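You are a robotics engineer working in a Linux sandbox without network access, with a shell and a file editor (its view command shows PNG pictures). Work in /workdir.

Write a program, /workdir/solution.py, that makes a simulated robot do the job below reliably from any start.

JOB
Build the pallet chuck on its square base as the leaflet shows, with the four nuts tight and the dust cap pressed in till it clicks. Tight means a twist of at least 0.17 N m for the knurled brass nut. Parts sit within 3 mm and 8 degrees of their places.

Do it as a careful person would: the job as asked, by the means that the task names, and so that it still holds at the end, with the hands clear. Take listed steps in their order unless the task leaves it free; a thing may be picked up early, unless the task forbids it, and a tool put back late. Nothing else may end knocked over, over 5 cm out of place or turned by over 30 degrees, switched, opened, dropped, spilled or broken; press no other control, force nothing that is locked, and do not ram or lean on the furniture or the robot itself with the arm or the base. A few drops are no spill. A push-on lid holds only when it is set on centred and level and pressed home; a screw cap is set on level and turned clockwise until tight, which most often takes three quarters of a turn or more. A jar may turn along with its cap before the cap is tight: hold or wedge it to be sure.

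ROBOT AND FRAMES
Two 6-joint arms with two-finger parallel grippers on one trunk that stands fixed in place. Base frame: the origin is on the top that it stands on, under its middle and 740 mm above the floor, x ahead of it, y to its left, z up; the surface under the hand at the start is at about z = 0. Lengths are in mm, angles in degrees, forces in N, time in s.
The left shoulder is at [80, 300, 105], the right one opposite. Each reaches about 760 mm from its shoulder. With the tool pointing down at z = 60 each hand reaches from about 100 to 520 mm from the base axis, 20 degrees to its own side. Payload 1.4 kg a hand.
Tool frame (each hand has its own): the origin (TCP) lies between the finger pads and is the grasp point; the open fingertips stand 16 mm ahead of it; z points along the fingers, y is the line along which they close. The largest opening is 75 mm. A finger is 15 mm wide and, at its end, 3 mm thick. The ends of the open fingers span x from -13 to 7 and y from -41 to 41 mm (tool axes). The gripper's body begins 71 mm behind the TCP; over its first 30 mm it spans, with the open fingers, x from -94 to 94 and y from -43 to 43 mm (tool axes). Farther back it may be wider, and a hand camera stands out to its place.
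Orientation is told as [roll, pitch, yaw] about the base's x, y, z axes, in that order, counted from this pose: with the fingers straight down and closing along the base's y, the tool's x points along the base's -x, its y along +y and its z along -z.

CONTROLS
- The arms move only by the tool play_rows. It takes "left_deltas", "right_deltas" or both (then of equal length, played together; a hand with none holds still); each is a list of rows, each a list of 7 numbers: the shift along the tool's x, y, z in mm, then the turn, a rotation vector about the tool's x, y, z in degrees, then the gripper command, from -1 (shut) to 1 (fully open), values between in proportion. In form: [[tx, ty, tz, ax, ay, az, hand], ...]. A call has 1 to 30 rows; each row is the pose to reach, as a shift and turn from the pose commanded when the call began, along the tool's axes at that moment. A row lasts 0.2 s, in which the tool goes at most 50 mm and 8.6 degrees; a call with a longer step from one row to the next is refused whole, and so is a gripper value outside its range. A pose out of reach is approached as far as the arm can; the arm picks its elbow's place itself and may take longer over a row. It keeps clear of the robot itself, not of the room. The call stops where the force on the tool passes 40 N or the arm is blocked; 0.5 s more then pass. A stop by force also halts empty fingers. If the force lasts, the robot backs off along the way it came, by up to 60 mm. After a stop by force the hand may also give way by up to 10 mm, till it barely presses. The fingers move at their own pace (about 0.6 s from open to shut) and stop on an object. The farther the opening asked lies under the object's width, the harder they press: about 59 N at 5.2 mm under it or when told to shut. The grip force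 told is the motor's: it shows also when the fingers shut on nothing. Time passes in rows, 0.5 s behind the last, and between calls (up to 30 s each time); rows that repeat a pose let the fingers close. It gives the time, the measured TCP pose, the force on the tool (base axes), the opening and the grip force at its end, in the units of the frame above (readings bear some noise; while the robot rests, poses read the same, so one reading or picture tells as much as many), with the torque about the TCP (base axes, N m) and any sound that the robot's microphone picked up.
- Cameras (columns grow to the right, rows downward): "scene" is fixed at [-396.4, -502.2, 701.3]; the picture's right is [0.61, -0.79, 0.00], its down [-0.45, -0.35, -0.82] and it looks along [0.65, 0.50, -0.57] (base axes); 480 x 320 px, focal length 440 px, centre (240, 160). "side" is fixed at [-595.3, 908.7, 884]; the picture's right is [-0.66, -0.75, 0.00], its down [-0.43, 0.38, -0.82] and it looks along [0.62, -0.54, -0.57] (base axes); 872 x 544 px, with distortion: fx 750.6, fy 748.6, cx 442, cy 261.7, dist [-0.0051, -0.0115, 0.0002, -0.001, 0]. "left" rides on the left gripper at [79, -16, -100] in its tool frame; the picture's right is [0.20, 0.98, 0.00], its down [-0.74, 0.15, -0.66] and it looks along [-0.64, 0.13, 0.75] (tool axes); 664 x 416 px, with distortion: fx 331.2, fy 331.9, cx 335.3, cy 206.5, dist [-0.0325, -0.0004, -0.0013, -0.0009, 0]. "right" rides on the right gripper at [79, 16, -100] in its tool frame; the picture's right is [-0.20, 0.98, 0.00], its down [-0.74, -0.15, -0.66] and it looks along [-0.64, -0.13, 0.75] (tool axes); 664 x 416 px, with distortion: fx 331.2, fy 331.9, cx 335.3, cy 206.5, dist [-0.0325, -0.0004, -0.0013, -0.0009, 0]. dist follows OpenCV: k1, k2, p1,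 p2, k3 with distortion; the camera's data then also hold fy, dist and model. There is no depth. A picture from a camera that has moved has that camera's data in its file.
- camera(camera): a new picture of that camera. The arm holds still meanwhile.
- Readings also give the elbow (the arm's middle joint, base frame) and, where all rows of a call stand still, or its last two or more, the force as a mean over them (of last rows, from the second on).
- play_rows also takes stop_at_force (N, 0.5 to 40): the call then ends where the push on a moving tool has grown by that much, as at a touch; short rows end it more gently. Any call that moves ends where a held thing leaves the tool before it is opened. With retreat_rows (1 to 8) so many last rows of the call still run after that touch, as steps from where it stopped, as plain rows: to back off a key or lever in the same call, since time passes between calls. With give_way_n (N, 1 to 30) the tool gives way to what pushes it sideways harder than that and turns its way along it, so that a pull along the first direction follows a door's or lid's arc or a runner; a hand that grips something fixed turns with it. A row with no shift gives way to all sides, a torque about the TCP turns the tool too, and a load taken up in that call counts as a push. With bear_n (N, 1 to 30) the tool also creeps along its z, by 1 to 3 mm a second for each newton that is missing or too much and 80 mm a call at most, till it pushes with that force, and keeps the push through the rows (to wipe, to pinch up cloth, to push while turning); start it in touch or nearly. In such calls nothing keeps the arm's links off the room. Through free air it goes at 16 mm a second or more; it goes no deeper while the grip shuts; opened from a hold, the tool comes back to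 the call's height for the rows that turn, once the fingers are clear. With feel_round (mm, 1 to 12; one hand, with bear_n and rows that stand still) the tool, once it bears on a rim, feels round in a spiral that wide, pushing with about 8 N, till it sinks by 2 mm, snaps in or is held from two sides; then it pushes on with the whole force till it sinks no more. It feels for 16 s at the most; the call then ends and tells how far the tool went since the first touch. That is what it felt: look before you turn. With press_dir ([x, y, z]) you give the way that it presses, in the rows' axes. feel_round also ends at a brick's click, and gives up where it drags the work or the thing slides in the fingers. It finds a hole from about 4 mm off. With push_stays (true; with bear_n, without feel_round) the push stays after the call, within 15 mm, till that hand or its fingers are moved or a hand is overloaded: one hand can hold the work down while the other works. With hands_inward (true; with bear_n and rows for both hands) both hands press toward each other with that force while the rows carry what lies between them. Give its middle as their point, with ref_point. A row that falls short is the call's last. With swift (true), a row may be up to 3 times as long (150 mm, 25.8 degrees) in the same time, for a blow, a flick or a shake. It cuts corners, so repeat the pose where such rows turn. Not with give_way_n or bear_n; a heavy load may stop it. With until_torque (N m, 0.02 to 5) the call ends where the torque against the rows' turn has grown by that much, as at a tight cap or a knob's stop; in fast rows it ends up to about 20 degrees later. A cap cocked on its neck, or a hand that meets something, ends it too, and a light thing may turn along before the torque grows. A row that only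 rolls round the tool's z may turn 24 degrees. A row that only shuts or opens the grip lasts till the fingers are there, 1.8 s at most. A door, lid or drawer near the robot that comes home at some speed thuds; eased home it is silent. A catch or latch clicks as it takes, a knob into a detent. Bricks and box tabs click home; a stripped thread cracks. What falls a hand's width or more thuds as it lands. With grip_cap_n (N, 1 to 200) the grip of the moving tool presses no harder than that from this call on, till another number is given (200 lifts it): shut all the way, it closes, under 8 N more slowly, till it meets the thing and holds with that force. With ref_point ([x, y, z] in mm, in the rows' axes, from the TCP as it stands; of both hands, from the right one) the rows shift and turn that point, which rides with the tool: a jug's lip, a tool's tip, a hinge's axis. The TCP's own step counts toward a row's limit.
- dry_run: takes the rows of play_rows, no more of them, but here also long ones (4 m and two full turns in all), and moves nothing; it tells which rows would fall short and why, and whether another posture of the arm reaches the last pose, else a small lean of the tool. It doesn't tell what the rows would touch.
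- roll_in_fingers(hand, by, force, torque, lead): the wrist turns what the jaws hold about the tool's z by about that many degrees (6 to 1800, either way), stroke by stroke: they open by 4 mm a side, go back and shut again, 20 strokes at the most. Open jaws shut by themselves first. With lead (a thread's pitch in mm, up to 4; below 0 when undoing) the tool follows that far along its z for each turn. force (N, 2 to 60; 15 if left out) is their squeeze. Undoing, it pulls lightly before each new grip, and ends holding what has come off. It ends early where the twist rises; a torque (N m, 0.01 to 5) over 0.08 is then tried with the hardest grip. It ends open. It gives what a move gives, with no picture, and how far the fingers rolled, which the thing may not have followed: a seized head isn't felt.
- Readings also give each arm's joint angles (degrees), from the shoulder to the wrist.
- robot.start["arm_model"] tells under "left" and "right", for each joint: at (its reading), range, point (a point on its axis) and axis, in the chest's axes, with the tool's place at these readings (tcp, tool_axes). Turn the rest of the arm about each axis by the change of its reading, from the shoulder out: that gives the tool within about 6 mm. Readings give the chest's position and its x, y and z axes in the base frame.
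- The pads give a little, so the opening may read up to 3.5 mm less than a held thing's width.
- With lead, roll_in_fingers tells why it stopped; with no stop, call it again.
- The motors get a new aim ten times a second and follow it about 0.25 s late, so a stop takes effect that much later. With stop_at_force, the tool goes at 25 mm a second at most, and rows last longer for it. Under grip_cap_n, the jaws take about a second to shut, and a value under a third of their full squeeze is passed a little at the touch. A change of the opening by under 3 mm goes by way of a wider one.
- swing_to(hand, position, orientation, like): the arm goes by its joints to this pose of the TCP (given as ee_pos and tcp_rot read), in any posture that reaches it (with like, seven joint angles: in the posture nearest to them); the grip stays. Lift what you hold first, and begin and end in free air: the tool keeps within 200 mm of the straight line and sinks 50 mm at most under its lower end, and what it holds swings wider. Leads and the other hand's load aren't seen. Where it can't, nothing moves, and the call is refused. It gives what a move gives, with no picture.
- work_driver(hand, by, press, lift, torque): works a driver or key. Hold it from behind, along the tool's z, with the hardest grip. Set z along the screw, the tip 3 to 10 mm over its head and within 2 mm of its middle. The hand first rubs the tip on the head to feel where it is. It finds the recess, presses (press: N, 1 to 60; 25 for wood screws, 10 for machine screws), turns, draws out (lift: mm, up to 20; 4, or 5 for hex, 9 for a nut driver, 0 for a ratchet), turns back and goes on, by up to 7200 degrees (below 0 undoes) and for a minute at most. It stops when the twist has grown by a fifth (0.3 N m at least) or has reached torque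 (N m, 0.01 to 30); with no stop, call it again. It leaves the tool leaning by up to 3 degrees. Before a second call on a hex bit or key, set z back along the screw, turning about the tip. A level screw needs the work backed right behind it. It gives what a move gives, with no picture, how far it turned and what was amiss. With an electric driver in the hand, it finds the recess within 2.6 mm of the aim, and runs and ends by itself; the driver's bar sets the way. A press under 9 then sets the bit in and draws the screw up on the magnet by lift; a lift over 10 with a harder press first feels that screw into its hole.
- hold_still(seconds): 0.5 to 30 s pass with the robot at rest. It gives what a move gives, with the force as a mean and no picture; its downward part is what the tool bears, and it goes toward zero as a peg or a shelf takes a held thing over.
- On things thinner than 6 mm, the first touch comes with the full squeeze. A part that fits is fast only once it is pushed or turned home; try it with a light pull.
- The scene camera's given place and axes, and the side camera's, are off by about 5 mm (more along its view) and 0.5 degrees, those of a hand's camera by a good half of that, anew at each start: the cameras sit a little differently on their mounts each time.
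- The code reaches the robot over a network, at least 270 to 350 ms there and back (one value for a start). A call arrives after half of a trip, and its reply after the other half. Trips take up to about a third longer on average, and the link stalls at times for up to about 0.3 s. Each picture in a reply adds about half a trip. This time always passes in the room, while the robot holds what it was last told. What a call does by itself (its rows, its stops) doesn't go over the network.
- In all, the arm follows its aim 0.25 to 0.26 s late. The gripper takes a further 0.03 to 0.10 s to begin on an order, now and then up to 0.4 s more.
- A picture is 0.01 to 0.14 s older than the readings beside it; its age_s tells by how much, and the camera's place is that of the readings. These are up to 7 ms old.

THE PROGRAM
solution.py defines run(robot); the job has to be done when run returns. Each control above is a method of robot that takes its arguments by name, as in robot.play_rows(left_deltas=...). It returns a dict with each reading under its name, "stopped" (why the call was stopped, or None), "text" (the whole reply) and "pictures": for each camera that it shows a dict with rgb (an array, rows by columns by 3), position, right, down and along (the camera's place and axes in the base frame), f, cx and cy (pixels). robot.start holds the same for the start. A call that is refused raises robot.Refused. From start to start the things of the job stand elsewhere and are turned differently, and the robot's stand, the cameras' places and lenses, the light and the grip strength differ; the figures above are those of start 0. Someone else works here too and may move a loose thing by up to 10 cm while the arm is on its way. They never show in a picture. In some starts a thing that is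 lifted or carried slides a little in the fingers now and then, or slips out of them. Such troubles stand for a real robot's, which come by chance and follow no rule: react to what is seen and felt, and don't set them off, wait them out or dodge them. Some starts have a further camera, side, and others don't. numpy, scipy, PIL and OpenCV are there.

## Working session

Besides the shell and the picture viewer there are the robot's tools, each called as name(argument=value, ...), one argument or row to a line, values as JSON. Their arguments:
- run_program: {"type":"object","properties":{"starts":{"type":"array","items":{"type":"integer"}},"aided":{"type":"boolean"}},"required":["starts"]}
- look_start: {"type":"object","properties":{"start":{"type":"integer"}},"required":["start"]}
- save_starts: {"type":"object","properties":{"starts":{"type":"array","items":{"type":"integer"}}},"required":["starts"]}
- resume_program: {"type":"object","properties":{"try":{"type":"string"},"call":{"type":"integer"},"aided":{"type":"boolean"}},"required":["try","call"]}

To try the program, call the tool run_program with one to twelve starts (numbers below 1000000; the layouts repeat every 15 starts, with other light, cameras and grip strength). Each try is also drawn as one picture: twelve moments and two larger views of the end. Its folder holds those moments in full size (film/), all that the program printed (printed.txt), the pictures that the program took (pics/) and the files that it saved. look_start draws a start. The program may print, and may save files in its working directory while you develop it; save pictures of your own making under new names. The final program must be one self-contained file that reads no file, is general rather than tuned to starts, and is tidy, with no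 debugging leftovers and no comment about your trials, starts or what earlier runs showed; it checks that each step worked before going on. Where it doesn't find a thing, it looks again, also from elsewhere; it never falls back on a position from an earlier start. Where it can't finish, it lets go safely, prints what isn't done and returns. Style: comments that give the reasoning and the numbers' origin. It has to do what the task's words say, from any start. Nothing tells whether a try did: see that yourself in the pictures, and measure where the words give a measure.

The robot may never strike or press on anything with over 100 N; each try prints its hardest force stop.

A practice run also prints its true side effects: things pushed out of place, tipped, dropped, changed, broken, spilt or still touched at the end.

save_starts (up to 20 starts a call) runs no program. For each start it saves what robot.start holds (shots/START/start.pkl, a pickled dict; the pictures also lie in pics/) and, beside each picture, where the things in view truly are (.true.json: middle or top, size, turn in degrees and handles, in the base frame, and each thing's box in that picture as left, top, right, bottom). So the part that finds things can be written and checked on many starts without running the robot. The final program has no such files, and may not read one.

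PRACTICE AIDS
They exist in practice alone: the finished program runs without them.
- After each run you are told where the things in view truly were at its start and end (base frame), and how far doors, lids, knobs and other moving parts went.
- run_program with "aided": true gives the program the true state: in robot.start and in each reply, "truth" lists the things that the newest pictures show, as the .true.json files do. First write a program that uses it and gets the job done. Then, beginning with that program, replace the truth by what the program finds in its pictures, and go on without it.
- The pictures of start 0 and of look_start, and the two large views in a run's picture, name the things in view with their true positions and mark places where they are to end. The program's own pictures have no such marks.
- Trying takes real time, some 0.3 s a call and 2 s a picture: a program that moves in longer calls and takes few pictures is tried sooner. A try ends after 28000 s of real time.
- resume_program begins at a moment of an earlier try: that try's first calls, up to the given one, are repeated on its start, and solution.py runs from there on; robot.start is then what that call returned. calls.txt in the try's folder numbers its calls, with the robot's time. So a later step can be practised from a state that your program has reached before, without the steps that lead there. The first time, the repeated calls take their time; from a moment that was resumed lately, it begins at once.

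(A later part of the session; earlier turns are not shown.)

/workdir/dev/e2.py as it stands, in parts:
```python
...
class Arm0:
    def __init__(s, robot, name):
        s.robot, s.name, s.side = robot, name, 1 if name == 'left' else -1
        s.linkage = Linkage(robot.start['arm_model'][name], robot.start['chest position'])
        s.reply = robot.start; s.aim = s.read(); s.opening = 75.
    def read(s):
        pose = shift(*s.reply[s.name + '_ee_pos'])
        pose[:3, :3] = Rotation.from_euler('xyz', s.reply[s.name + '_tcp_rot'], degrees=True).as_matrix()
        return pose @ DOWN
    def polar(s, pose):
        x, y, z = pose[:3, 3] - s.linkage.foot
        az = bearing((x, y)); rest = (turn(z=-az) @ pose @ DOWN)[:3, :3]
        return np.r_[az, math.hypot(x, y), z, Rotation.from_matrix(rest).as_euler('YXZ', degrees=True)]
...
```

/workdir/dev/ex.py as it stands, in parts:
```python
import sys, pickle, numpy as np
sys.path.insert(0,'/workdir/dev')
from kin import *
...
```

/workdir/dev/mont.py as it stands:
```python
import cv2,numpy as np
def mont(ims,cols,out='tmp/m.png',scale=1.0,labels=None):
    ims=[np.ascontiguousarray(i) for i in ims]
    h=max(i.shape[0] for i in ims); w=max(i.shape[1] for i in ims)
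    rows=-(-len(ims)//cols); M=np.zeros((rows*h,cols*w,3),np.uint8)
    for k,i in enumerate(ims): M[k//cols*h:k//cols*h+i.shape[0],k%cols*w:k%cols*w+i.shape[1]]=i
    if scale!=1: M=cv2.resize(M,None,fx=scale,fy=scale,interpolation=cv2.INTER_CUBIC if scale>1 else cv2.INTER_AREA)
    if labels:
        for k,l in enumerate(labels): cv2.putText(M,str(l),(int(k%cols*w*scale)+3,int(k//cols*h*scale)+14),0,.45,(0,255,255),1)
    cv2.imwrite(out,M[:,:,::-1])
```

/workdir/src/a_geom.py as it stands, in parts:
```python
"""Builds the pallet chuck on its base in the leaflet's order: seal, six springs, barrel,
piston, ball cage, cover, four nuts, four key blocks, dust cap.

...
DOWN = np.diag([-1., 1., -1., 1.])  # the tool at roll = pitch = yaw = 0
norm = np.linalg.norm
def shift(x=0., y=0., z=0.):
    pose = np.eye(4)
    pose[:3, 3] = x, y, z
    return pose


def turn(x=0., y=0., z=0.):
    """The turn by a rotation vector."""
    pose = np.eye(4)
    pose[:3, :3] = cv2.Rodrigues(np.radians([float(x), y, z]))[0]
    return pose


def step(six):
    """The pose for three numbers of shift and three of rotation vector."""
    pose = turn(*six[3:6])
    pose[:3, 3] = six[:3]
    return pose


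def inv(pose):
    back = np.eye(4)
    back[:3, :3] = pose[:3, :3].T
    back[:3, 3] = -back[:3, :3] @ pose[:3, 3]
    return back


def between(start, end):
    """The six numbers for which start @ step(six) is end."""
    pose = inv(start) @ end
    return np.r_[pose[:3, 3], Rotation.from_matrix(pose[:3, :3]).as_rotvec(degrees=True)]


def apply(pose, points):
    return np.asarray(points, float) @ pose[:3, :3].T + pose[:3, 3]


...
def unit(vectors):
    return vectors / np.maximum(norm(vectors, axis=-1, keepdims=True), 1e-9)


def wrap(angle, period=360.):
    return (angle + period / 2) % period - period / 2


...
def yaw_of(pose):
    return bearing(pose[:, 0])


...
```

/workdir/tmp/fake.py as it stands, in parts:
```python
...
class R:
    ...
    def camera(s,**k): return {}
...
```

```bash
cd /workdir
cat > src/b_parts.py <<'E'
# --------------------------------------------------------------------------------- parts

# An upright prism, solid or cut away: round with the radius a, or a box of half sizes a, b.
Prism = namedtuple('Prism', 'solid low high a b x y', defaults=(0, 0, 0))


class Shape:
    """A solid made of prisms, with points along its edges."""
    MARCH = np.r_[np.geomspace(.6, 8, 8), np.arange(10, 120, 3)]  # steps along a sight line

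    def __init__(self, *prisms):
        self.prisms = prisms
        self.height = max(p.high for p in prisms)
        self.radius = max(math.hypot(p.a, p.b) for p in prisms)
        self.rims = np.vstack([self.rim(p, z, weight) for p in prisms
                               for z, weight in ((p.high, 1), (p.low, .3))])

    @staticmethod
    def rim(p, z, weight):
        """Rows of point, tangent and weight. Lower rims lie in shadow, so weigh less."""
        if p.b:
            rows = [(p.a * (i - j * u), p.b * (j + i * u), -j, i)
                    for i, j in ((1, 0), (0, 1), (-1, 0), (0, -1))
                    for u in np.linspace(-.85, .85, int(4 + (p.b if i else p.a) / 2))]
        else:
            rows = [(p.a * math.cos(t), p.a * math.sin(t), -math.sin(t), math.cos(t))
                    for t in np.linspace(0, 2 * math.pi, int(10 + 1.8 * p.a), endpoint=False)]
        return [(p.x + x, p.y + y, z, u, v, 0, weight) for x, y, u, v in rows]

    def edges(self, eye):
        """The rows of all rims and upright outlines that can be seen from a point."""
        rows = []
        for p in (p for p in self.prisms if p.solid):
            if p.b:  # the big plates' corners are rounded off and give no edge
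                feet = [(i * p.a, j * p.b) for i in (1, -1) for j in (1, -1) if p.a < 30]
            else:
                far, way = cmath.polar(complex(eye[0] - p.x, eye[1] - p.y))
                half = math.acos(p.a / max(far, p.a))
                feet = [(p.a * math.cos(t), p.a * math.sin(t)) for t in (way + half, way - half)]
            heights = np.linspace(p.low, p.high, int(3 + (p.high - p.low) / 2.5))[1:-1]
            rows += [(p.x + x, p.y + y, z, 0, 0, 1, 1) for x, y in feet for z in heights]
        rows = np.vstack([self.rims, *rows])
        return rows[~self.hides(rows[:, :3], eye)]

    def hides(self, points, eye):
        lines = points[:, None] + unit(eye - points)[:, None] * self.MARCH[:, None]
        x, y, z = np.ascontiguousarray(lines.transpose(2, 0, 1), np.float32)
        inside = np.zeros(x.shape, bool)
        for p in self.prisms:
            u, v = x - p.x, y - p.y
            hit = (abs(u) < p.a) & (abs(v) < p.b) if p.b else u * u + v * v < p.a ** 2
            hit &= (z > p.low) & (z < p.high)
            inside = inside | hit if p.solid else inside & ~hit
        return inside.any(1)

    def distance(self, points):
        """How far points lie outside the solid prisms."""
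        x, y, z = np.moveaxis(points, -1, 0)
        return np.min([np.maximum(np.maximum(abs(x - p.x) - p.a, abs(y - p.y) - p.b) if p.b
                                  else np.hypot(x - p.x, y - p.y) - p.a,
                                  np.maximum(z - p.high, p.low - z))
                       for p in self.prisms if p.solid], 0)


def tube(height, outer, inner):
    return Shape(Prism(1, 0, height, outer), Prism(0, 0, height, inner))


# All sizes were measured in close views of the parts. A part's frame is under its middle.
POCKETS = [apply(turn(z=60 * i), (22, 0, 0))[:2] for i in range(6)]
STUDS = [(52, 52), (-52, -52), (52, -52), (-52, 52)]  # crosswise, as nuts are tightened
SLOTS = [(10.5, 6.5, 45, 0), (10.5, 6.5, -45, 0), (6.5, 10.5, 0, 45), (6.5, 10.5, 0, -45)]

# period: the turn after which a part looks the same (0 if it is round). rests: the height
# at which it is laid out. bands: level rings (height, inner and outer radius) with the
# colour that shows there, or with '-' the colour that does not.
Kind = namedtuple('Kind', 'name count period rests shape bands')
BASE = Kind('base', 1, 180, 0,
            Shape(Prism(1, 0, 20.3, 65, 65), Prism(1, 20.3, 31, 33.5),
                  *(Prism(0, 21, 31, 6.7, 0, *xy) for xy in POCKETS),
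                  *(Prism(1, 20.3, 80, 3, 0, *xy) for xy in STUDS)),
            ((31, 0, 30, 'grey'), (20, 42, 60, 'black'), (31, 0, 12, '-black')))
SEAL = Kind('seal', 1, 0, 12, tube(4, 49, 34.5), ((4, 37, 47, 'red'), (4, 15, 27, '-red')))
SPRING = Kind('spring', 6, 0, 0, tube(25, 6, 4),
              ((23, 0, 5, 'yellow'), (3, 0, 5, 'yellow'), (12, 10, 18, '-yellow')))
BARREL = Kind('barrel', 1, 0, 0, tube(34, 49, 34.4),
              ((34, 37, 47, 'grey'), (34, 52, 60, '-grey')))
PISTON = Kind('piston', 1, 0, 0,
              Shape(Prism(1, 0, 7.5, 33.5), Prism(1, 7.5, 25, 13.8), Prism(0, 10, 25, 8.8)),
              ((7, 18, 31, 'grey'), (7, 37, 45, '-grey')))
CAGE = Kind('ball cage', 1, 0, 0, tube(18, 20, 14.7),
            ((17, 15, 19, 'yellow'), (3, 15, 19, 'yellow'), (9, 26, 32, '-yellow')))
COVER = Kind('cover', 1, 90, 0,
             Shape(Prism(1, 0, 10, 65, 65), Prism(1, 10, 25, 29), Prism(0, 0, 25, 21),
                   *(Prism(0, 0, 10, 3.5, 0, *xy) for xy in STUDS),
                   *(Prism(0, 3.5, 10, *slot) for slot in SLOTS)),
             ((10, 42, 62, 'teal'), (25, 22, 28, '-teal'), (10, 80, 95, '-teal')))
NUT = Kind('nut', 4, 0, 0, tube(14, 11, 3.3),
           ((10, 4, 10, 'yellow'), (2, 4, 10, 'yellow'), (7, 17, 23, '-yellow')))
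KEY = Kind('key block', 4, 180, 0, Shape(Prism(1, 0, 27, 10, 6)),
           ((27, 0, 5, 'grey'), (27, 14, 22, '-grey')))
CAP = Kind('dust cap', 1, 0, 0,
           Shape(Prism(1, 0, 8, 20.5), Prism(1, 8, 11, 26), Prism(1, 11, 27, 11)),
           ((11, 0, 23, 'orange'), (11, 31, 37, '-orange')))
KINDS = (BASE, COVER, SEAL, BARREL, PISTON, CAP, CAGE, NUT, SPRING, KEY)  # large to small


E
cat > src/c_vision.py <<'E'
# -------------------------------------------------------------------------------- vision

# A finger's outline in the tool frame, with y counted from its pad.
FINGER = np.array([(-49.6, 1.4, -38), (-5.4, -.9, 13), (7.8, -.9, 13), (7.8, 1.9, 13),
                   (8.3, 6.4, -14.1), (8.6, 23.1, -55)])
FINGER_ROOT = np.array([(8.6, -.5, -55), (-20, 26, -71), (-20, 0, -71), (-70, 0, -71)])
PALM = np.array([(x, y, z) for x in (-94, -18) for y in (-52, 52) for z in (-69, -85)])

# score: how well the model's edges run along the picture's, from -1 to 1. shown: the share
# of them that is in view. weight: the inverse covariance of the pose.
Fit = namedtuple('Fit', 'pose score shown weight')


def fingers(points, opening):
    return [(points + [0, opening / 2, 0]) * [1, side, 1] for side in (1, -1)]


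def ramp(values, zero, one):
    return np.clip((values - zero) / (one - zero), 0, 1)


def sample(image, pixels, outside=0.):
    pixels = pixels.astype(np.float32)
    return cv2.remap(image, pixels[..., 0], pixels[..., 1], cv2.INTER_LINEAR,
                     borderValue=(outside,) * 3)


def square(half, spacing):
    """A level grid of points round the origin."""
    ticks = np.arange(-round(half / spacing), round(half / spacing) + 1) * spacing
    return np.stack(np.meshgrid(ticks, ticks, [0.], indexing='ij'), -1)[:, :, 0]


class View:
    """One picture of a hand camera. pose is the camera's, and may be corrected later."""

    def __init__(self, picture, pose):
        self.pose = pose
        self.focal = picture['f'], picture.get('fy', picture['f'])
        self.centre = picture['cx'] - .5, picture['cy'] - .5  # pixel middles are whole numbers
        self.distortion = [float(k) for k in picture.get('dist', np.zeros(5))]
        self.rgb = picture['rgb']
        rgb = self.rgb.astype(np.float32)
        self.open = np.zeros(rgb.shape[:2], np.float32)  # 1 where nothing is in the way
        self.open[3:-3, 3:-3] = 1
        # Blur acts on the light itself, so only there does an edge stay in its place.
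        self.light = cv2.GaussianBlur((rgb / 255) ** 2.2, (0, 0), .6)
        # Each pixel's edge direction as a doubled angle, of length 1 for any clear edge.
        even = cv2.GaussianBlur(2 * np.sqrt(rgb), (0, 0), .6)
        gx, gy = cv2.Sobel(even, -1, 1, 0), cv2.Sobel(even, -1, 0, 1)
        xx, yy, xy = (gx * gx).sum(2), (gy * gy).sum(2), (gx * gy).sum(2)
        self.grain = np.dstack([yy - xx, -2 * xy]) / (xx + yy + 40)[..., None]
        self.colours = self.classify(cv2.GaussianBlur(rgb, (0, 0), .8))

    @staticmethod
    def classify(rgb):
        """Soft colour masks. Hues are taken against the wooden top, to undo the colour cast."""
        red, green, blue = np.moveaxis(np.log(rgb + 8), 2, 0)
        a, b = red - green, green - blue
        some = np.dstack([a, b, green])[::5, ::5].reshape(-1, 3)
        wood = np.array([.16, .23, 4.9], np.float32)
        for _ in range(6):
            near = some[norm(some[:, :2] - wood[:2], axis=1) < .08]
            if len(near) > 300:
                wood = np.median(near, 0)
        a, b, shade = a - wood[0], b - wood[1], green - wood[2]
        grey = ramp(a + b, -.1, -.22) * ramp(a, -.45, -.33)
        return {'grey': grey, 'black': grey * ramp(shade, -.3, -.55),
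                'wood': ramp(abs(a + b - .03), .19, .13) * ramp(abs(a - b), .2, .12),
                'yellow': ramp(b - a, .08, .22) * ramp(b, .05, .2),
                'orange': ramp(a, .12, .25) * ramp(b, -.05, .1) * ramp(b - a, .45, .25),
                'red': ramp(a - b, .25, .45), 'teal': ramp(a, -.28, -.42)}

    def project(self, points):
        x, y, z = np.moveaxis(apply(inv(self.pose), points).astype(np.float32), -1, 0)
        x, y = x / np.maximum(z, .01), y / np.maximum(z, .01)
        k1, k2, p1, p2 = self.distortion[:4]
        r = x * x + y * y
        near = r < 3  # the lens's formula holds only about as far as the picture reaches
        gain = 1 + near * (k1 * r + k2 * r * r + 2 * (p1 * y + p2 * x))
        return np.stack([(x * gain + near * r * p2) * self.focal[0] + self.centre[0],
                         (y * gain + near * r * p1) * self.focal[1] + self.centre[1]], -1)

    def block(self, points):
        """Leaves out the part of the picture that a convex body covers."""
        hull = cv2.convexHull(self.project(points).round().astype(np.int32))
        cv2.fillConvexPoly(self.open, hull, 0)
        cv2.polylines(self.open, [hull], True, 0, 7)

    def edges(self, shape, pose, others=()):
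        """The shape's edge rows that show in the picture, and their share of all."""
        eye = self.pose[:3, 3]
        rows = shape.edges(apply(inv(pose), eye))
        whole = rows[:, 6].sum()
        rows = rows[sample(self.open, self.project(apply(pose, rows[None, :, :3])))[0] > .9]
        for other, place in others:
            rows = rows[~other.hides(apply(inv(place) @ pose, rows[:, :3]),
                                     apply(inv(place), eye))]
        return rows, rows[:, 6].sum() / whole

    def trace(self, rows, pose):
        """The pixels of edge rows and the edges' directions there."""
        pixels = self.project(apply(pose, rows[:, :3]))
        return pixels, unit(self.project(apply(pose, rows[:, :3] + .3 * rows[:, 3:6])) - pixels)

    def agreement(self, rows, pose, shifts, grain):
        """The score of edge rows for each of some shifts of their pose."""
        u, v = self.trace(rows, pose)[1].T
        wanted = np.c_[u * u - v * v, 2 * u * v] * rows[:, 6:] / rows[:, 6].sum()
        found = sample(grain, self.project(apply(pose, rows[:, :3]) + shifts[:, None]))
        return np.tensordot(found, wanted)

    def snap(self, rows, pose, reach):
        """Looks across each edge, up to reach pixels, for the picture's own edge."""
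        pixels, along = self.trace(rows, pose)
        across = along[:, ::-1] * [1, -1]
        ticks = np.arange(-reach - 1, reach + 1.1, .5)
        lines = pixels[:, None] + across[:, None] * ticks[:, None]
        light = sum(sample(self.light, lines + along[:, None] * k) for k in (-1, 0, 1)) / 3
        light /= (light.mean(1, keepdims=True) + .01) ** .75
        slope = norm(light[:, 2:] - light[:, :-2], axis=2)
        before, here, after = slope[:, :-2], slope[:, 1:-1], slope[:, 2:]
        peaks = (here > before) * (here >= after) * here
        best = np.argmax(peaks * np.exp(-.5 * (ticks[2:-2] / reach) ** 2), 1)
        before, here, after, peak = (values[np.arange(len(best)), best]
                                     for values in (before, here, after, peaks))
        offset = ticks[best + 2] + .25 * (after - before) / np.maximum(
            2 * here - before - after, 1e-6) * (peak > 0)
        return pixels + across * offset[:, None], across, ramp(peak, .04, .12) * rows[:, 6]

    def align(self, edges, start, prior, spread, reaches):
        """Moves a pose till edges(pose) lie on the picture's; a robust Gauss-Newton fit.

        spread: the standard deviations of the pose about prior, in its own axes.
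        """
        pose, stiffness, weight = start, np.diag(np.power(spread, -2.)), np.zeros((6, 6))
        for reach in reaches:
            rows = edges(pose)
            if len(rows) < 8:
                break
            found, across, trust = self.snap(rows, pose, reach)

            def misses(at):
                return ((self.project(apply(at, rows[:, :3])) - found) * across).sum(1)

            miss = misses(pose)
            slopes = np.array([misses(pose @ step(.05 * d)) - miss for d in np.eye(6)]).T / .05
            away, change = between(prior, pose), np.zeros(6)
            for power in (1, 1, 2, 2, 2):
                share = trust / (1 + ((miss + slopes @ change) / (.4 + reach / 4)) ** 2) ** power
                weight = slopes.T * share @ slopes
                change = -np.linalg.solve(weight + stiffness,
                                          slopes.T @ (share * miss) + stiffness @ away)
            pose = pose @ step(change)
        return pose, weight

    def fit(self, shape, prior, spread, others=(), start=None, reaches=(5, 3, 2, 2)):
        """Fits a shape; others are the (shape, pose) of what may hide it."""
        pose, weight = self.align(lambda at: self.edges(shape, at, others)[0],
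                                  prior if start is None else start, prior, spread, reaches)
        rows, shown = self.edges(shape, pose, others)
        if len(rows) < 8:
            return Fit(pose, 0., 0., weight)
        return Fit(pose, self.agreement(rows, pose, np.zeros((1, 3)), self.grain)[0],
                   shown, weight)

    def search(self, shape, poses, shifts, spread, others=(), tries=1, reaches=(5, 3, 2, 2)):
        """Tries each pose at each shift, and fits the shape from the best few."""
        grain, starts = cv2.GaussianBlur(self.grain, (0, 0), 1.2), []
        for pose in poses:
            rows = self.edges(shape, pose, others)[0]
            if len(rows) >= 8:
                scores = self.agreement(rows, pose, shifts, grain)
                starts.append((scores.max(), shift(*shifts[scores.argmax()]) @ pose))
        starts.sort(key=lambda start: -start[0])
        return max((self.fit(shape, start, spread, others, reaches=reaches)
                    for _, start in starts[:tries]), key=lambda fit: fit.score,
                   default=Fit(poses[0], 0., 0., np.zeros((6, 6))))

    def likeness(self, kind, points, spacing):
        """How well the colours suit a part at each point of a grid, from 0 to 1."""
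        likeness = 1
        for z, inner, outer, colour in kind.bands:
            pixels = self.project(points + [0, 0, z])
            seen = sample(self.open, pixels)
            match = sample(self.colours[colour.lstrip('-')], pixels)
            radii = norm(square(outer, spacing), axis=2)
            band = np.float32((radii >= inner) & (radii <= outer))
            share, seen = (cv2.filter2D(image, -1, band / band.sum())
                           for image in (seen * abs(colour.startswith('-') - match), seen))
            likeness = likeness * share / np.maximum(seen, .5)
        return likeness

    def spots(self, kind, middle, half):
        """The places in a level square whose colours suit a part best."""
        spacing = 2 if kind.shape.radius < 25 else 3
        points = square(half + 1.5 * kind.shape.radius + 10, spacing) + middle
        likeness = self.likeness(kind, points, spacing)
        size = 1 + 2 * int(max(10, kind.shape.radius / 2) / spacing)
        peaks = (likeness >= cv2.dilate(likeness, np.ones((size, size)))) & (likeness > .3)
        peaks &= abs(points - middle).max(2) <= half
        order = np.argsort(-likeness[peaks])[:kind.count + 3]
        return list(zip(points[peaks][order], likeness[peaks][order]))


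E
cat > dev/lib.py <<'E'
import pickle,glob,sys,time,os
sys.path.insert(0,'/workdir/dev')
from mont import mont
for _f in sorted(glob.glob('/workdir/src/*.py')): exec(compile(open(_f).read(),_f,'exec'))
np.set_printoptions(suppress=True,precision=2,linewidth=200,legacy='1.25')
def readpose(r,h):
    T=shift(*r[h+'_ee_pos']);T[:3,:3]=Rotation.from_euler('xyz',r[h+'_tcp_rot'],degrees=True).as_matrix();return T@DOWN
def campose(p):
    T=shift(*p['position']);T[:3,:3]=Rotation.from_matrix(np.array([p['right'],p['down'],p['along']]).T).as_matrix();return T
def draw(v,items,scale=2,crop=None,mask=False,flip=True):
    im=v.rgb.copy()
    if mask: im[v.open<.5]=im[v.open<.5]//2+np.uint8([0,0,90])
    im=cv2.resize(im,None,fx=scale,fy=scale,interpolation=cv2.INTER_CUBIC);U=[]
    for k,(sh,T) in enumerate(items):
        rows=v.edges(sh,T)[0];uv=(v.project(apply(T,rows[:,:3]))+.5)*scale-.5
        for u in uv: cv2.circle(im,(int(round(u[0])),int(round(u[1]))),1 if scale>2 else 0,[(0,255,0),(255,0,255),(0,255,255)][k%3],-1)
    if crop:
        sh,T=items[0];c=(v.project(apply(T,[0,0,sh.height/2]))*scale).astype(int)
        x=np.clip(c[0]-crop//2,0,im.shape[1]-crop);y=np.clip(c[1]-crop//2,0,im.shape[0]-crop);im=im[y:y+crop,x:x+crop]
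    return im[::-1,::-1]
E
cat > tmp/m1.py <<'E'
exec(open('dev/lib.py').read())
def find_mount(pic,mount,opening):
    v=View(pic,mount)
    rows=np.array([(*(a+(b-a)*t),*unit(b-a)*side,1) for side,f in zip((1,-1),fingers(FINGER,opening)) for a,b in zip(f,f[1:]) for t in np.linspace(0,1,int(3+norm(b-a)/3.5))[1:-1]])
    sh=np.vstack([square(9,.75).reshape(-1,3)+[0,0,z] for z in range(-12,13,2)])@mount[:3,:3].T
    sc=v.agreement(rows,np.eye(4),sh,cv2.GaussianBlur(v.grain,(0,0),1.5))
    T,W=v.align(lambda at:rows,shift(*sh[sc.argmax()]),np.eye(4),(8,8,8,.5,.5,.5),(6,4,3,2,2))
    return shift(*-T[:3,3])@mount,sc.max(),v.agreement(rows,T,np.zeros((1,3)),v.grain)[0],between(np.eye(4),T)
if __name__=='__main__':
  ims=[];M={}
  for f in sorted(glob.glob('runs/006*/log.pkl')):
    st,log,_=pickle.load(open(f,'rb'));s=int(f[14:-8])
    for h in('left','right'):
        m0=inv(readpose(st,h))@campose(st['pictures'][h]);l=[l for l in log if l['h']==h]
        m,a,b,x=find_mount(l[0]['c']['pictures'][h],m0,l[0]['r'][h+'_gripper_width']);M[s,h]=m
        m2,a2,b2,x2=find_mount(st['pictures'][h],m0,st[h+'_gripper_width'])
        print(s,h,m0[:3,3].round(1),round(b,2),round(b2,2),x,(x2-x)[:3])
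        if s in(0,14):
          for k in(0,3):
            v=View(l[k]['c']['pictures'][h],m);w=l[k]['r'][h+'_gripper_width']
            for p in fingers(np.vstack([FINGER,FINGER_ROOT]),w)+[PALM]: v.block(p)
            ims.append(draw(v,[],1,mask=True))
  pickle.dump(M,open('tmp/mounts.pkl','wb'));mont(ims[2:6],2)
E
time python tmp/m1.py
```

```text
0 left [  78.2  -15.8 -100.9] 0.9 0.87 [ 0.77 -3.32 -5.94 -0.16  0.17 -0.02] [-0.04  0.01  0.01]
0 right [ 78.4  17.  -99.8] 0.91 0.93 [ 1.92  2.47 -1.7   0.01  0.06  0.13] [ 0.02 -0.03  0.01]
10 left [  79.   -16.9 -101.1] 0.91 0.9 [ 1.09 -3.21  0.85 -0.09 -0.03 -0.16] [ 0.   -0.01  0.03]
10 right [ 78.6  15.2 -99.8] 0.89 0.93 [ 3.16  0.35 -4.75  0.42  0.16  0.09] [ 0.   -0.03  0.  ]
11 left [  79.4  -16.7 -100.9] 0.9 0.9 [ 2.8   0.77  2.13 -0.02  0.07 -0.28] [ 0.01 -0.   -0.04]
11 right [ 78.8  15.4 -99.7] 0.82 0.87 [ 3.01  1.41 -3.14  0.01  0.09  0.2 ] [-0.    0.    0.03]
12 left [  78.6  -16.7 -101.2] 0.87 0.82 [-1.74  0.64 -2.22 -0.13 -0.06 -0.11] [ 0.02  0.02 -0.  ]
12 right [ 77.9  15.8 -99.8] 0.91 0.92 [-2.86 -1.87 -0.04  0.33 -0.11  0.36] [ 0.   -0.02  0.01]
13 left [  77.8  -16.2 -100.8] 0.9 0.89 [-3.81  0.51  3.5   0.02 -0.07 -0.17] [ 0.01 -0.    0.03]
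13 right [  78.3   16.7 -100.1] 0.91 0.91 [-5.43  0.67  4.73  0.14  0.06  0.03] [ 0.02 -0.01 -0.03]
14 left [  79.3  -16.5 -100.6] 0.9 0.86 [ 0.93 -0.1  -2.18 -0.16 -0.2  -0.39] [ 0.01  0.   -0.01]
14 right [ 78.7  15.5 -99.8] 0.89 0.87 [-6.48 -1.33  2.75  0.14  0.25  0.24] [ 0.05 -0.05 -0.06]
2 left [  78.5  -16.1 -100.8] 0.88 0.83 [ 5.9  -1.29 -3.51 -0.37  0.03 -0.12] [ 0.02 -0.01 -0.03]
2 right [  79.5   17.  -100. ] 0.91 0.9 [ 5.1   1.59 -4.6   0.46 -0.02  0.1 ] [ 0.02 -0.02 -0.02]
5 left [  79.4  -16.7 -101. ] 0.93 0.87 [-3.48 -2.97 -2.06 -0.26 -0.03  0.12] [ 0.02  0.   -0.07]
5 right [ 79.4  15.6 -99.7] 0.88 0.93 [-1.97 -2.67  3.04  0.09  0.12  0.28] [ 0.02 -0.03  0.01]
6 left [  79.5  -16.2 -101.3] 0.92 0.9 [-3.28  2.21 -0.18 -0.4  -0.37 -0.23] [ 0.02  0.   -0.09]
6 right [  79.5   15.6 -100. ] 0.92 0.92 [ 3.93  0.46 -4.27  0.14 -0.03  0.13] [ 0.01 -0.01  0.  ]
7 left [  78.2  -16.7 -100.7] 0.84 0.88 [ 2.08 -0.62  0.95 -0.21  0.13 -0.15] [ 0.05  0.01 -0.02]
7 right [ 77.9  16.2 -99.7] 0.82 0.82 [-1.15  3.12  1.38  0.08 -0.17  0.26] [0.   0.04 0.01]
8 left [  78.8  -16.9 -100.9] 0.88 0.92 [-0.03 -2.64 -2.   -0.24 -0.08  0.21] [ 0.02 -0.02 -0.01]
8 right [  78.1   15.7 -100. ] 0.89 0.92 [ 0.88 -1.89 -4.59 -0.13 -0.12  0.64] [ 0.   -0.01 -0.02]
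9 left [  78.1  -16.4 -100.9] 0.89 0.92 [ 0.14  0.38 -1.45 -0.36 -0.28 -0.19] [-0.05  0.01  0.01]
9 right [ 78.   17.3 -99.9] 0.91 0.83 [0.14 0.08 1.41 0.05 0.06 0.29] [ 0.01 -0.   -0.02]
real	0m3.860s
user	0m6.813s
sys	0m0.485s
```

View /workdir/tmp/m.png

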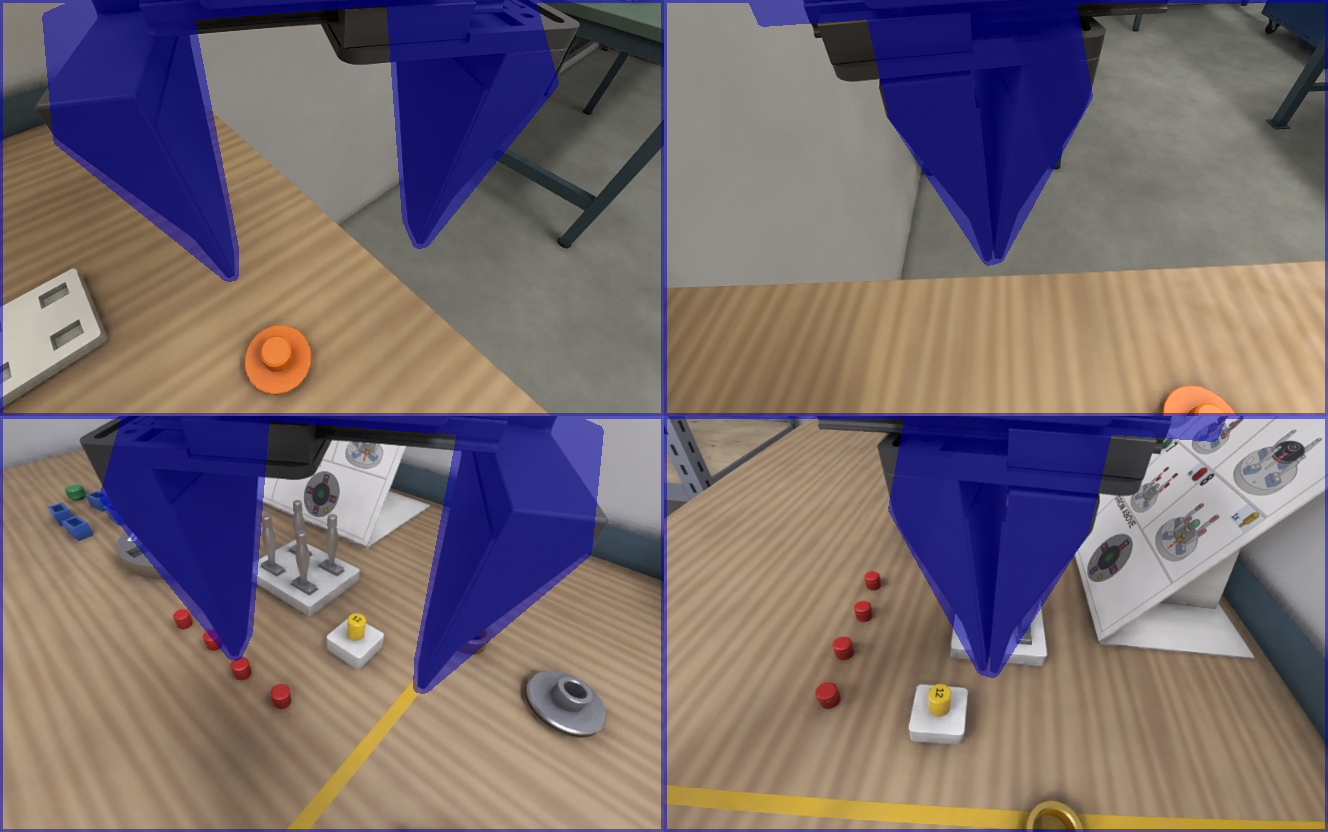

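```bash
cd /workdir && python - <<'E'
s=open('src/c_vision.py').read()
s=s.replace("FINGER_ROOT = np.array([(8.6, -.5, -55), (-20, 26, -71), (-20, 0, -71), (-70, 0, -71)])","FINGER_ROOT = np.array([(8.6, 25, -58), (8.6, 0, -58), (-20, 22, -71), (-20, 0, -71),\n                        (-66, 0, -60)])")
s=s.replace("PALM = np.array([(x, y, z) for x in (-94, -18) for y in (-52, 52) for z in (-69, -85)])","PALM = np.array([(x, y, z) for x in (-80, -18) for y in (-68, 68) for z in (-58, -85)])")
open('src/c_vision.py','w').write(s)
E
cat >> dev/lib.py <<'E'
def truthposes(st,log=()):
    out=[]
    for t in st['truth']+[t for l in log for t in l['c'].get('truth',[])]:
        k=[k for k in KINDS if k.name in t['name']]
        if not k: continue
        k=k[0];T=shift(*t['centre'][:2],k.rests)@turn(z=t['yaw'])@shift(0,6.5*(k is BASE))
        if not any(k is k2 and norm(T[:2,3]-T2[:2,3])<5 for k2,T2 in out): out.append((k,T))
    return out
E
cat > tmp/m2.py <<'E'
exec(open('dev/lib.py').read())
cv2.setNumThreads(1)
M=pickle.load(open('tmp/mounts.pkl','rb'))
def views(s):
    st,log,_=pickle.load(open(f'runs/006_start{s}/log.pkl','rb'));V=[]
    for l in log:
        h=l['h'];v=View(l['c']['pictures'][h],M[s,h])
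        for p in fingers(np.vstack([FINGER,FINGER_ROOT]),l['r'][h+'_gripper_width'])+[PALM]: v.block(p)
        v.read=readpose(l['r'],h);v.pose=v.read@M[s,h];v.h=h;v.tag=l['tag'];V.append(v)
    return st,log,V
def rough_base(v):
    best=None
    for spot,like in v.spots(BASE,v.pose[:3,3]*[1,1,0],450)[:2]:
        ray=spot+[0,0,31]-v.pose[:3,3]
        poses=[shift(*spot+ray*dz/ray[2])@turn(z=y) for dz in (-30,-15,0,15,30) for y in range(0,180,15)]
        f=v.search(BASE.shape,poses,square(9,1.5).reshape(-1,3),(20,20,20,5,5,8),tries=4,reaches=(8,8,6,4,3,2,2))
        if best is None or f.score>best[0].score: best=f,like
    return best
def job(s):
    st,log,V=views(s);TB=truthposes(st)[0][1];out=[];t=time.time()
    for i,v in enumerate(V):
        b=rough_base(v)
        if b: out.append((i,b[0],b[1],norm(b[0].pose[:2,3]-TB[:2,3]),wrap(yaw_of(b[0].pose)-yaw_of(TB),180)))
    print(s,round(time.time()-t),' '.join('%d:%.2f/%.1f%s'%(i,f.score,f.shown,'' if d<70 and abs(y)<12 else 'X' if d>70 else 'y') for i,f,l,d,y in out),flush=True)
    return out
if __name__=='__main__':
    from multiprocessing import Pool
    S=[0,2,5,6,7,8,9,10,11,12,13,14]
    pickle.dump(dict(zip(S,Pool(2).map(job,S,1))),open('tmp/rough.pkl','wb'))
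E
export OMP_NUM_THREADS=1 OPENBLAS_NUM_THREADS=1; time python tmp/m2.py
```

```text
0 20 0:0.27/0.4X 1:0.16/0.9X 3:0.15/0.5X 4:0.10/0.5X 5:0.08/0.9X 7:0.13/0.5X 8:0.82/0.8 9:0.80/0.7 10:0.84/0.4 11:0.77/0.8 12:0.78/0.8 13:0.74/0.8 15:0.76/0.7 16:0.74/0.7 17:0.16/1.0X 18:0.12/0.5X 19:0.07/1.0X 20:0.12/0.5X 21:0.15/0.4X 22:0.18/0.4X 23:0.76/0.6 24:0.30/0.4 25:0.14/0.9X 26:0.79/0.8 27:0.77/0.7 28:0.74/0.8 29:0.22/0.4y 31:0.76/0.9
2 20 0:0.21/0.5X 1:0.17/0.7X 4:0.13/0.4X 5:0.19/0.5X 8:0.80/0.7 9:0.23/0.3X 10:0.18/0.9X 11:0.38/0.8 12:0.75/0.8 13:0.79/0.8 14:0.22/0.7X 15:0.73/0.7 16:0.74/0.7 17:0.16/1.0X 18:0.16/0.6X 19:0.06/0.9X 20:0.12/0.5X 21:0.17/0.4X 22:0.16/0.3X 23:0.73/0.8 24:0.14/0.5X 26:0.71/1.0 27:0.72/0.6 28:0.78/0.8 29:0.13/0.7X 31:0.72/1.0
6 20 1:0.15/0.7X 3:0.15/0.5X 4:0.09/0.5X 5:0.10/0.9X 6:0.12/0.8X 7:0.71/0.4 8:0.81/0.7 9:0.13/0.9X 10:0.81/0.9 11:0.74/0.8 12:0.78/0.9 13:0.74/0.9 14:0.40/0.4y 15:0.75/0.8 16:0.75/0.7 17:0.17/1.0X 18:0.10/0.5X 19:0.06/0.9X 20:0.10/1.0X 21:0.23/0.4X 22:0.16/0.5X 23:0.59/0.4y 24:0.16/0.5X 25:0.29/0.4X 26:0.74/0.9 27:0.73/0.6 28:0.81/0.8 29:0.13/0.5X 31:0.75/1.0
5 20 0:0.35/0.4X 1:0.16/0.9X 3:0.16/0.7X 4:0.11/0.4X 5:0.11/0.8X 6:0.17/0.8X 7:0.75/0.6 8:0.81/0.7 9:0.77/0.8 10:0.78/0.8 11:0.74/0.8 12:0.78/0.8 13:0.72/0.9 14:0.39/0.4y 15:0.76/0.8 16:0.75/0.8 17:0.15/1.0X 18:0.09/0.5X 20:0.18/0.7X 21:0.13/0.8X 22:0.32/0.4X 23:0.58/0.3y 24:0.13/0.9X 25:0.13/0.7X 26:0.75/0.7 27:0.79/0.6 28:0.71/0.7 29:0.37/0.5 30:0.38/0.4y 31:0.75/0.9
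7 14 0:0.11/0.5X 1:0.79/0.6 3:0.11/0.9X 7:0.24/0.4X 9:0.15/0.4X 10:0.13/0.6X 11:0.58/0.4 13:0.25/0.5y 14:0.25/0.5y 15:0.42/0.4 17:0.26/0.4y 18:0.27/0.4X 19:0.12/0.4X 20:0.13/0.7X 21:0.20/0.4y 22:0.78/0.8 24:0.71/0.4 25:0.77/0.8 26:0.76/0.9 27:0.68/0.5 28:0.74/0.9 29:0.23/0.4y 30:0.49/0.5y 31:0.78/0.8
8 17 1:0.23/0.7X 3:0.15/0.9X 5:0.20/0.5X 6:0.15/0.8X 7:0.22/0.5X 8:0.79/0.9 9:0.79/0.7 10:0.16/0.6X 11:0.71/0.7 12:0.74/0.7 13:0.74/0.9 14:0.68/0.3y 15:0.76/0.9 16:0.75/0.8 17:0.16/1.0X 18:0.12/0.6X 19:0.09/0.9X 20:0.31/0.7X 21:0.17/0.7X 22:0.22/0.8X 23:0.71/0.8 24:0.70/0.5 25:0.20/0.4X 26:0.74/0.8 27:0.80/0.7 28:0.71/0.8 29:0.69/0.5 30:0.33/0.6y 31:0.73/0.9
9 16 0:0.19/0.4X 1:0.13/0.8X 3:0.25/1.0X 4:0.09/0.8X 7:0.29/0.4X 8:0.06/0.6X 9:0.18/0.7X 10:0.14/0.8X 11:0.78/0.6 12:0.27/0.6y 13:0.74/0.5 14:0.34/0.4y 15:0.76/0.7 16:0.15/0.5X 17:0.10/0.6X 18:0.23/0.2X 19:0.12/0.5X 22:0.84/0.6 23:0.48/0.4y 24:0.75/0.9 25:0.74/0.8 26:0.74/0.9 27:0.72/0.7 28:0.78/0.9 29:0.69/0.3 30:0.29/0.6 31:0.78/0.9
10 16 1:0.20/0.8X 3:0.17/0.6X 4:0.26/0.4X 7:0.72/0.5 8:0.80/0.6 9:0.78/0.9 10:0.20/0.6y 11:0.75/0.7 12:0.74/0.7 13:0.75/0.9 15:0.75/0.8 16:0.73/0.8 17:0.17/0.8X 18:0.11/0.5X 19:0.07/0.9X 20:0.20/0.7X 21:0.33/0.9X 22:0.27/0.8X 23:0.65/0.2 24:0.13/0.9X 25:0.23/0.4X 27:0.76/0.5 28:0.42/0.4y 29:0.43/0.4y 31:0.70/0.6
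11 13 0:0.10/0.5X 1:0.19/0.5y 3:0.21/0.9X 5:0.08/0.8X 7:0.12/0.4X 8:0.13/0.5y 9:0.14/0.6X 10:0.29/0.5X 11:0.76/0.7 12:0.29/0.5 13:0.72/0.5 14:0.71/0.5 15:0.74/0.6 18:0.11/0.6X 22:0.85/0.7 23:0.42/0.4y 24:0.76/0.7 25:0.68/0.8 26:0.73/0.9 27:0.44/0.6y 28:0.71/0.9 30:0.19/0.6 31:0.76/0.9
12 20 0:0.26/0.5X 1:0.13/1.0X 4:0.11/0.3X 5:0.14/0.5X 6:0.11/0.4X 7:0.27/0.9X 8:0.15/0.4y 9:0.18/1.0X 11:0.75/0.8 12:0.74/0.9 13:0.75/0.9 14:0.66/0.7 15:0.72/0.8 16:0.67/0.7 17:0.12/1.0X 18:0.11/0.6X 19:0.12/0.5X 20:0.19/0.4X 21:0.18/0.4X 22:0.14/0.5X 23:0.80/0.5 24:0.14/0.7X 25:0.18/0.3X 26:0.76/1.0 27:0.77/0.5 28:0.83/0.9 29:0.31/0.4y 30:0.31/0.4y 31:0.74/1.0
13 19 0:0.18/0.4X 1:0.20/0.7X 3:0.14/0.8X 4:0.08/0.5X 6:0.17/0.7X 7:0.07/0.5X 8:0.72/1.0 9:0.77/0.5 10:0.20/0.4X 11:0.73/0.8 12:0.74/0.8 13:0.74/0.9 15:0.74/0.8 16:0.72/0.7 17:0.18/1.0X 18:0.13/0.6X 19:0.08/1.0X 20:0.20/0.6X 21:0.16/0.4X 22:0.21/0.5X 23:0.76/0.9 24:0.29/0.4 26:0.73/1.0 27:0.73/0.6 28:0.77/0.9 29:0.49/0.3y 30:0.26/0.5 31:0.79/0.8
14 19 0:0.17/0.4X 1:0.21/0.8X 3:0.21/0.9X 4:0.12/1.0X 5:0.12/0.7X 6:0.09/0.9X 7:0.17/0.4X 8:0.73/1.0 9:0.73/0.4 10:0.16/0.7X 11:0.77/0.9 12:0.76/1.0 13:0.77/0.8 14:0.23/0.4y 15:0.75/0.9 16:0.73/0.8 17:0.18/0.5X 18:0.12/0.7X 19:0.10/0.5X 20:0.06/0.9X 21:0.11/0.5X 22:0.12/0.4X 23:0.75/0.9 24:0.70/0.6 25:0.72/0.4 26:0.73/0.8 27:0.72/0.7 28:0.74/0.9 29:0.39/0.5y 30:0.13/0.6y 31:0.75/0.9
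real	1m57.940s
user	3m40.433s
sys	0m1.687s
```

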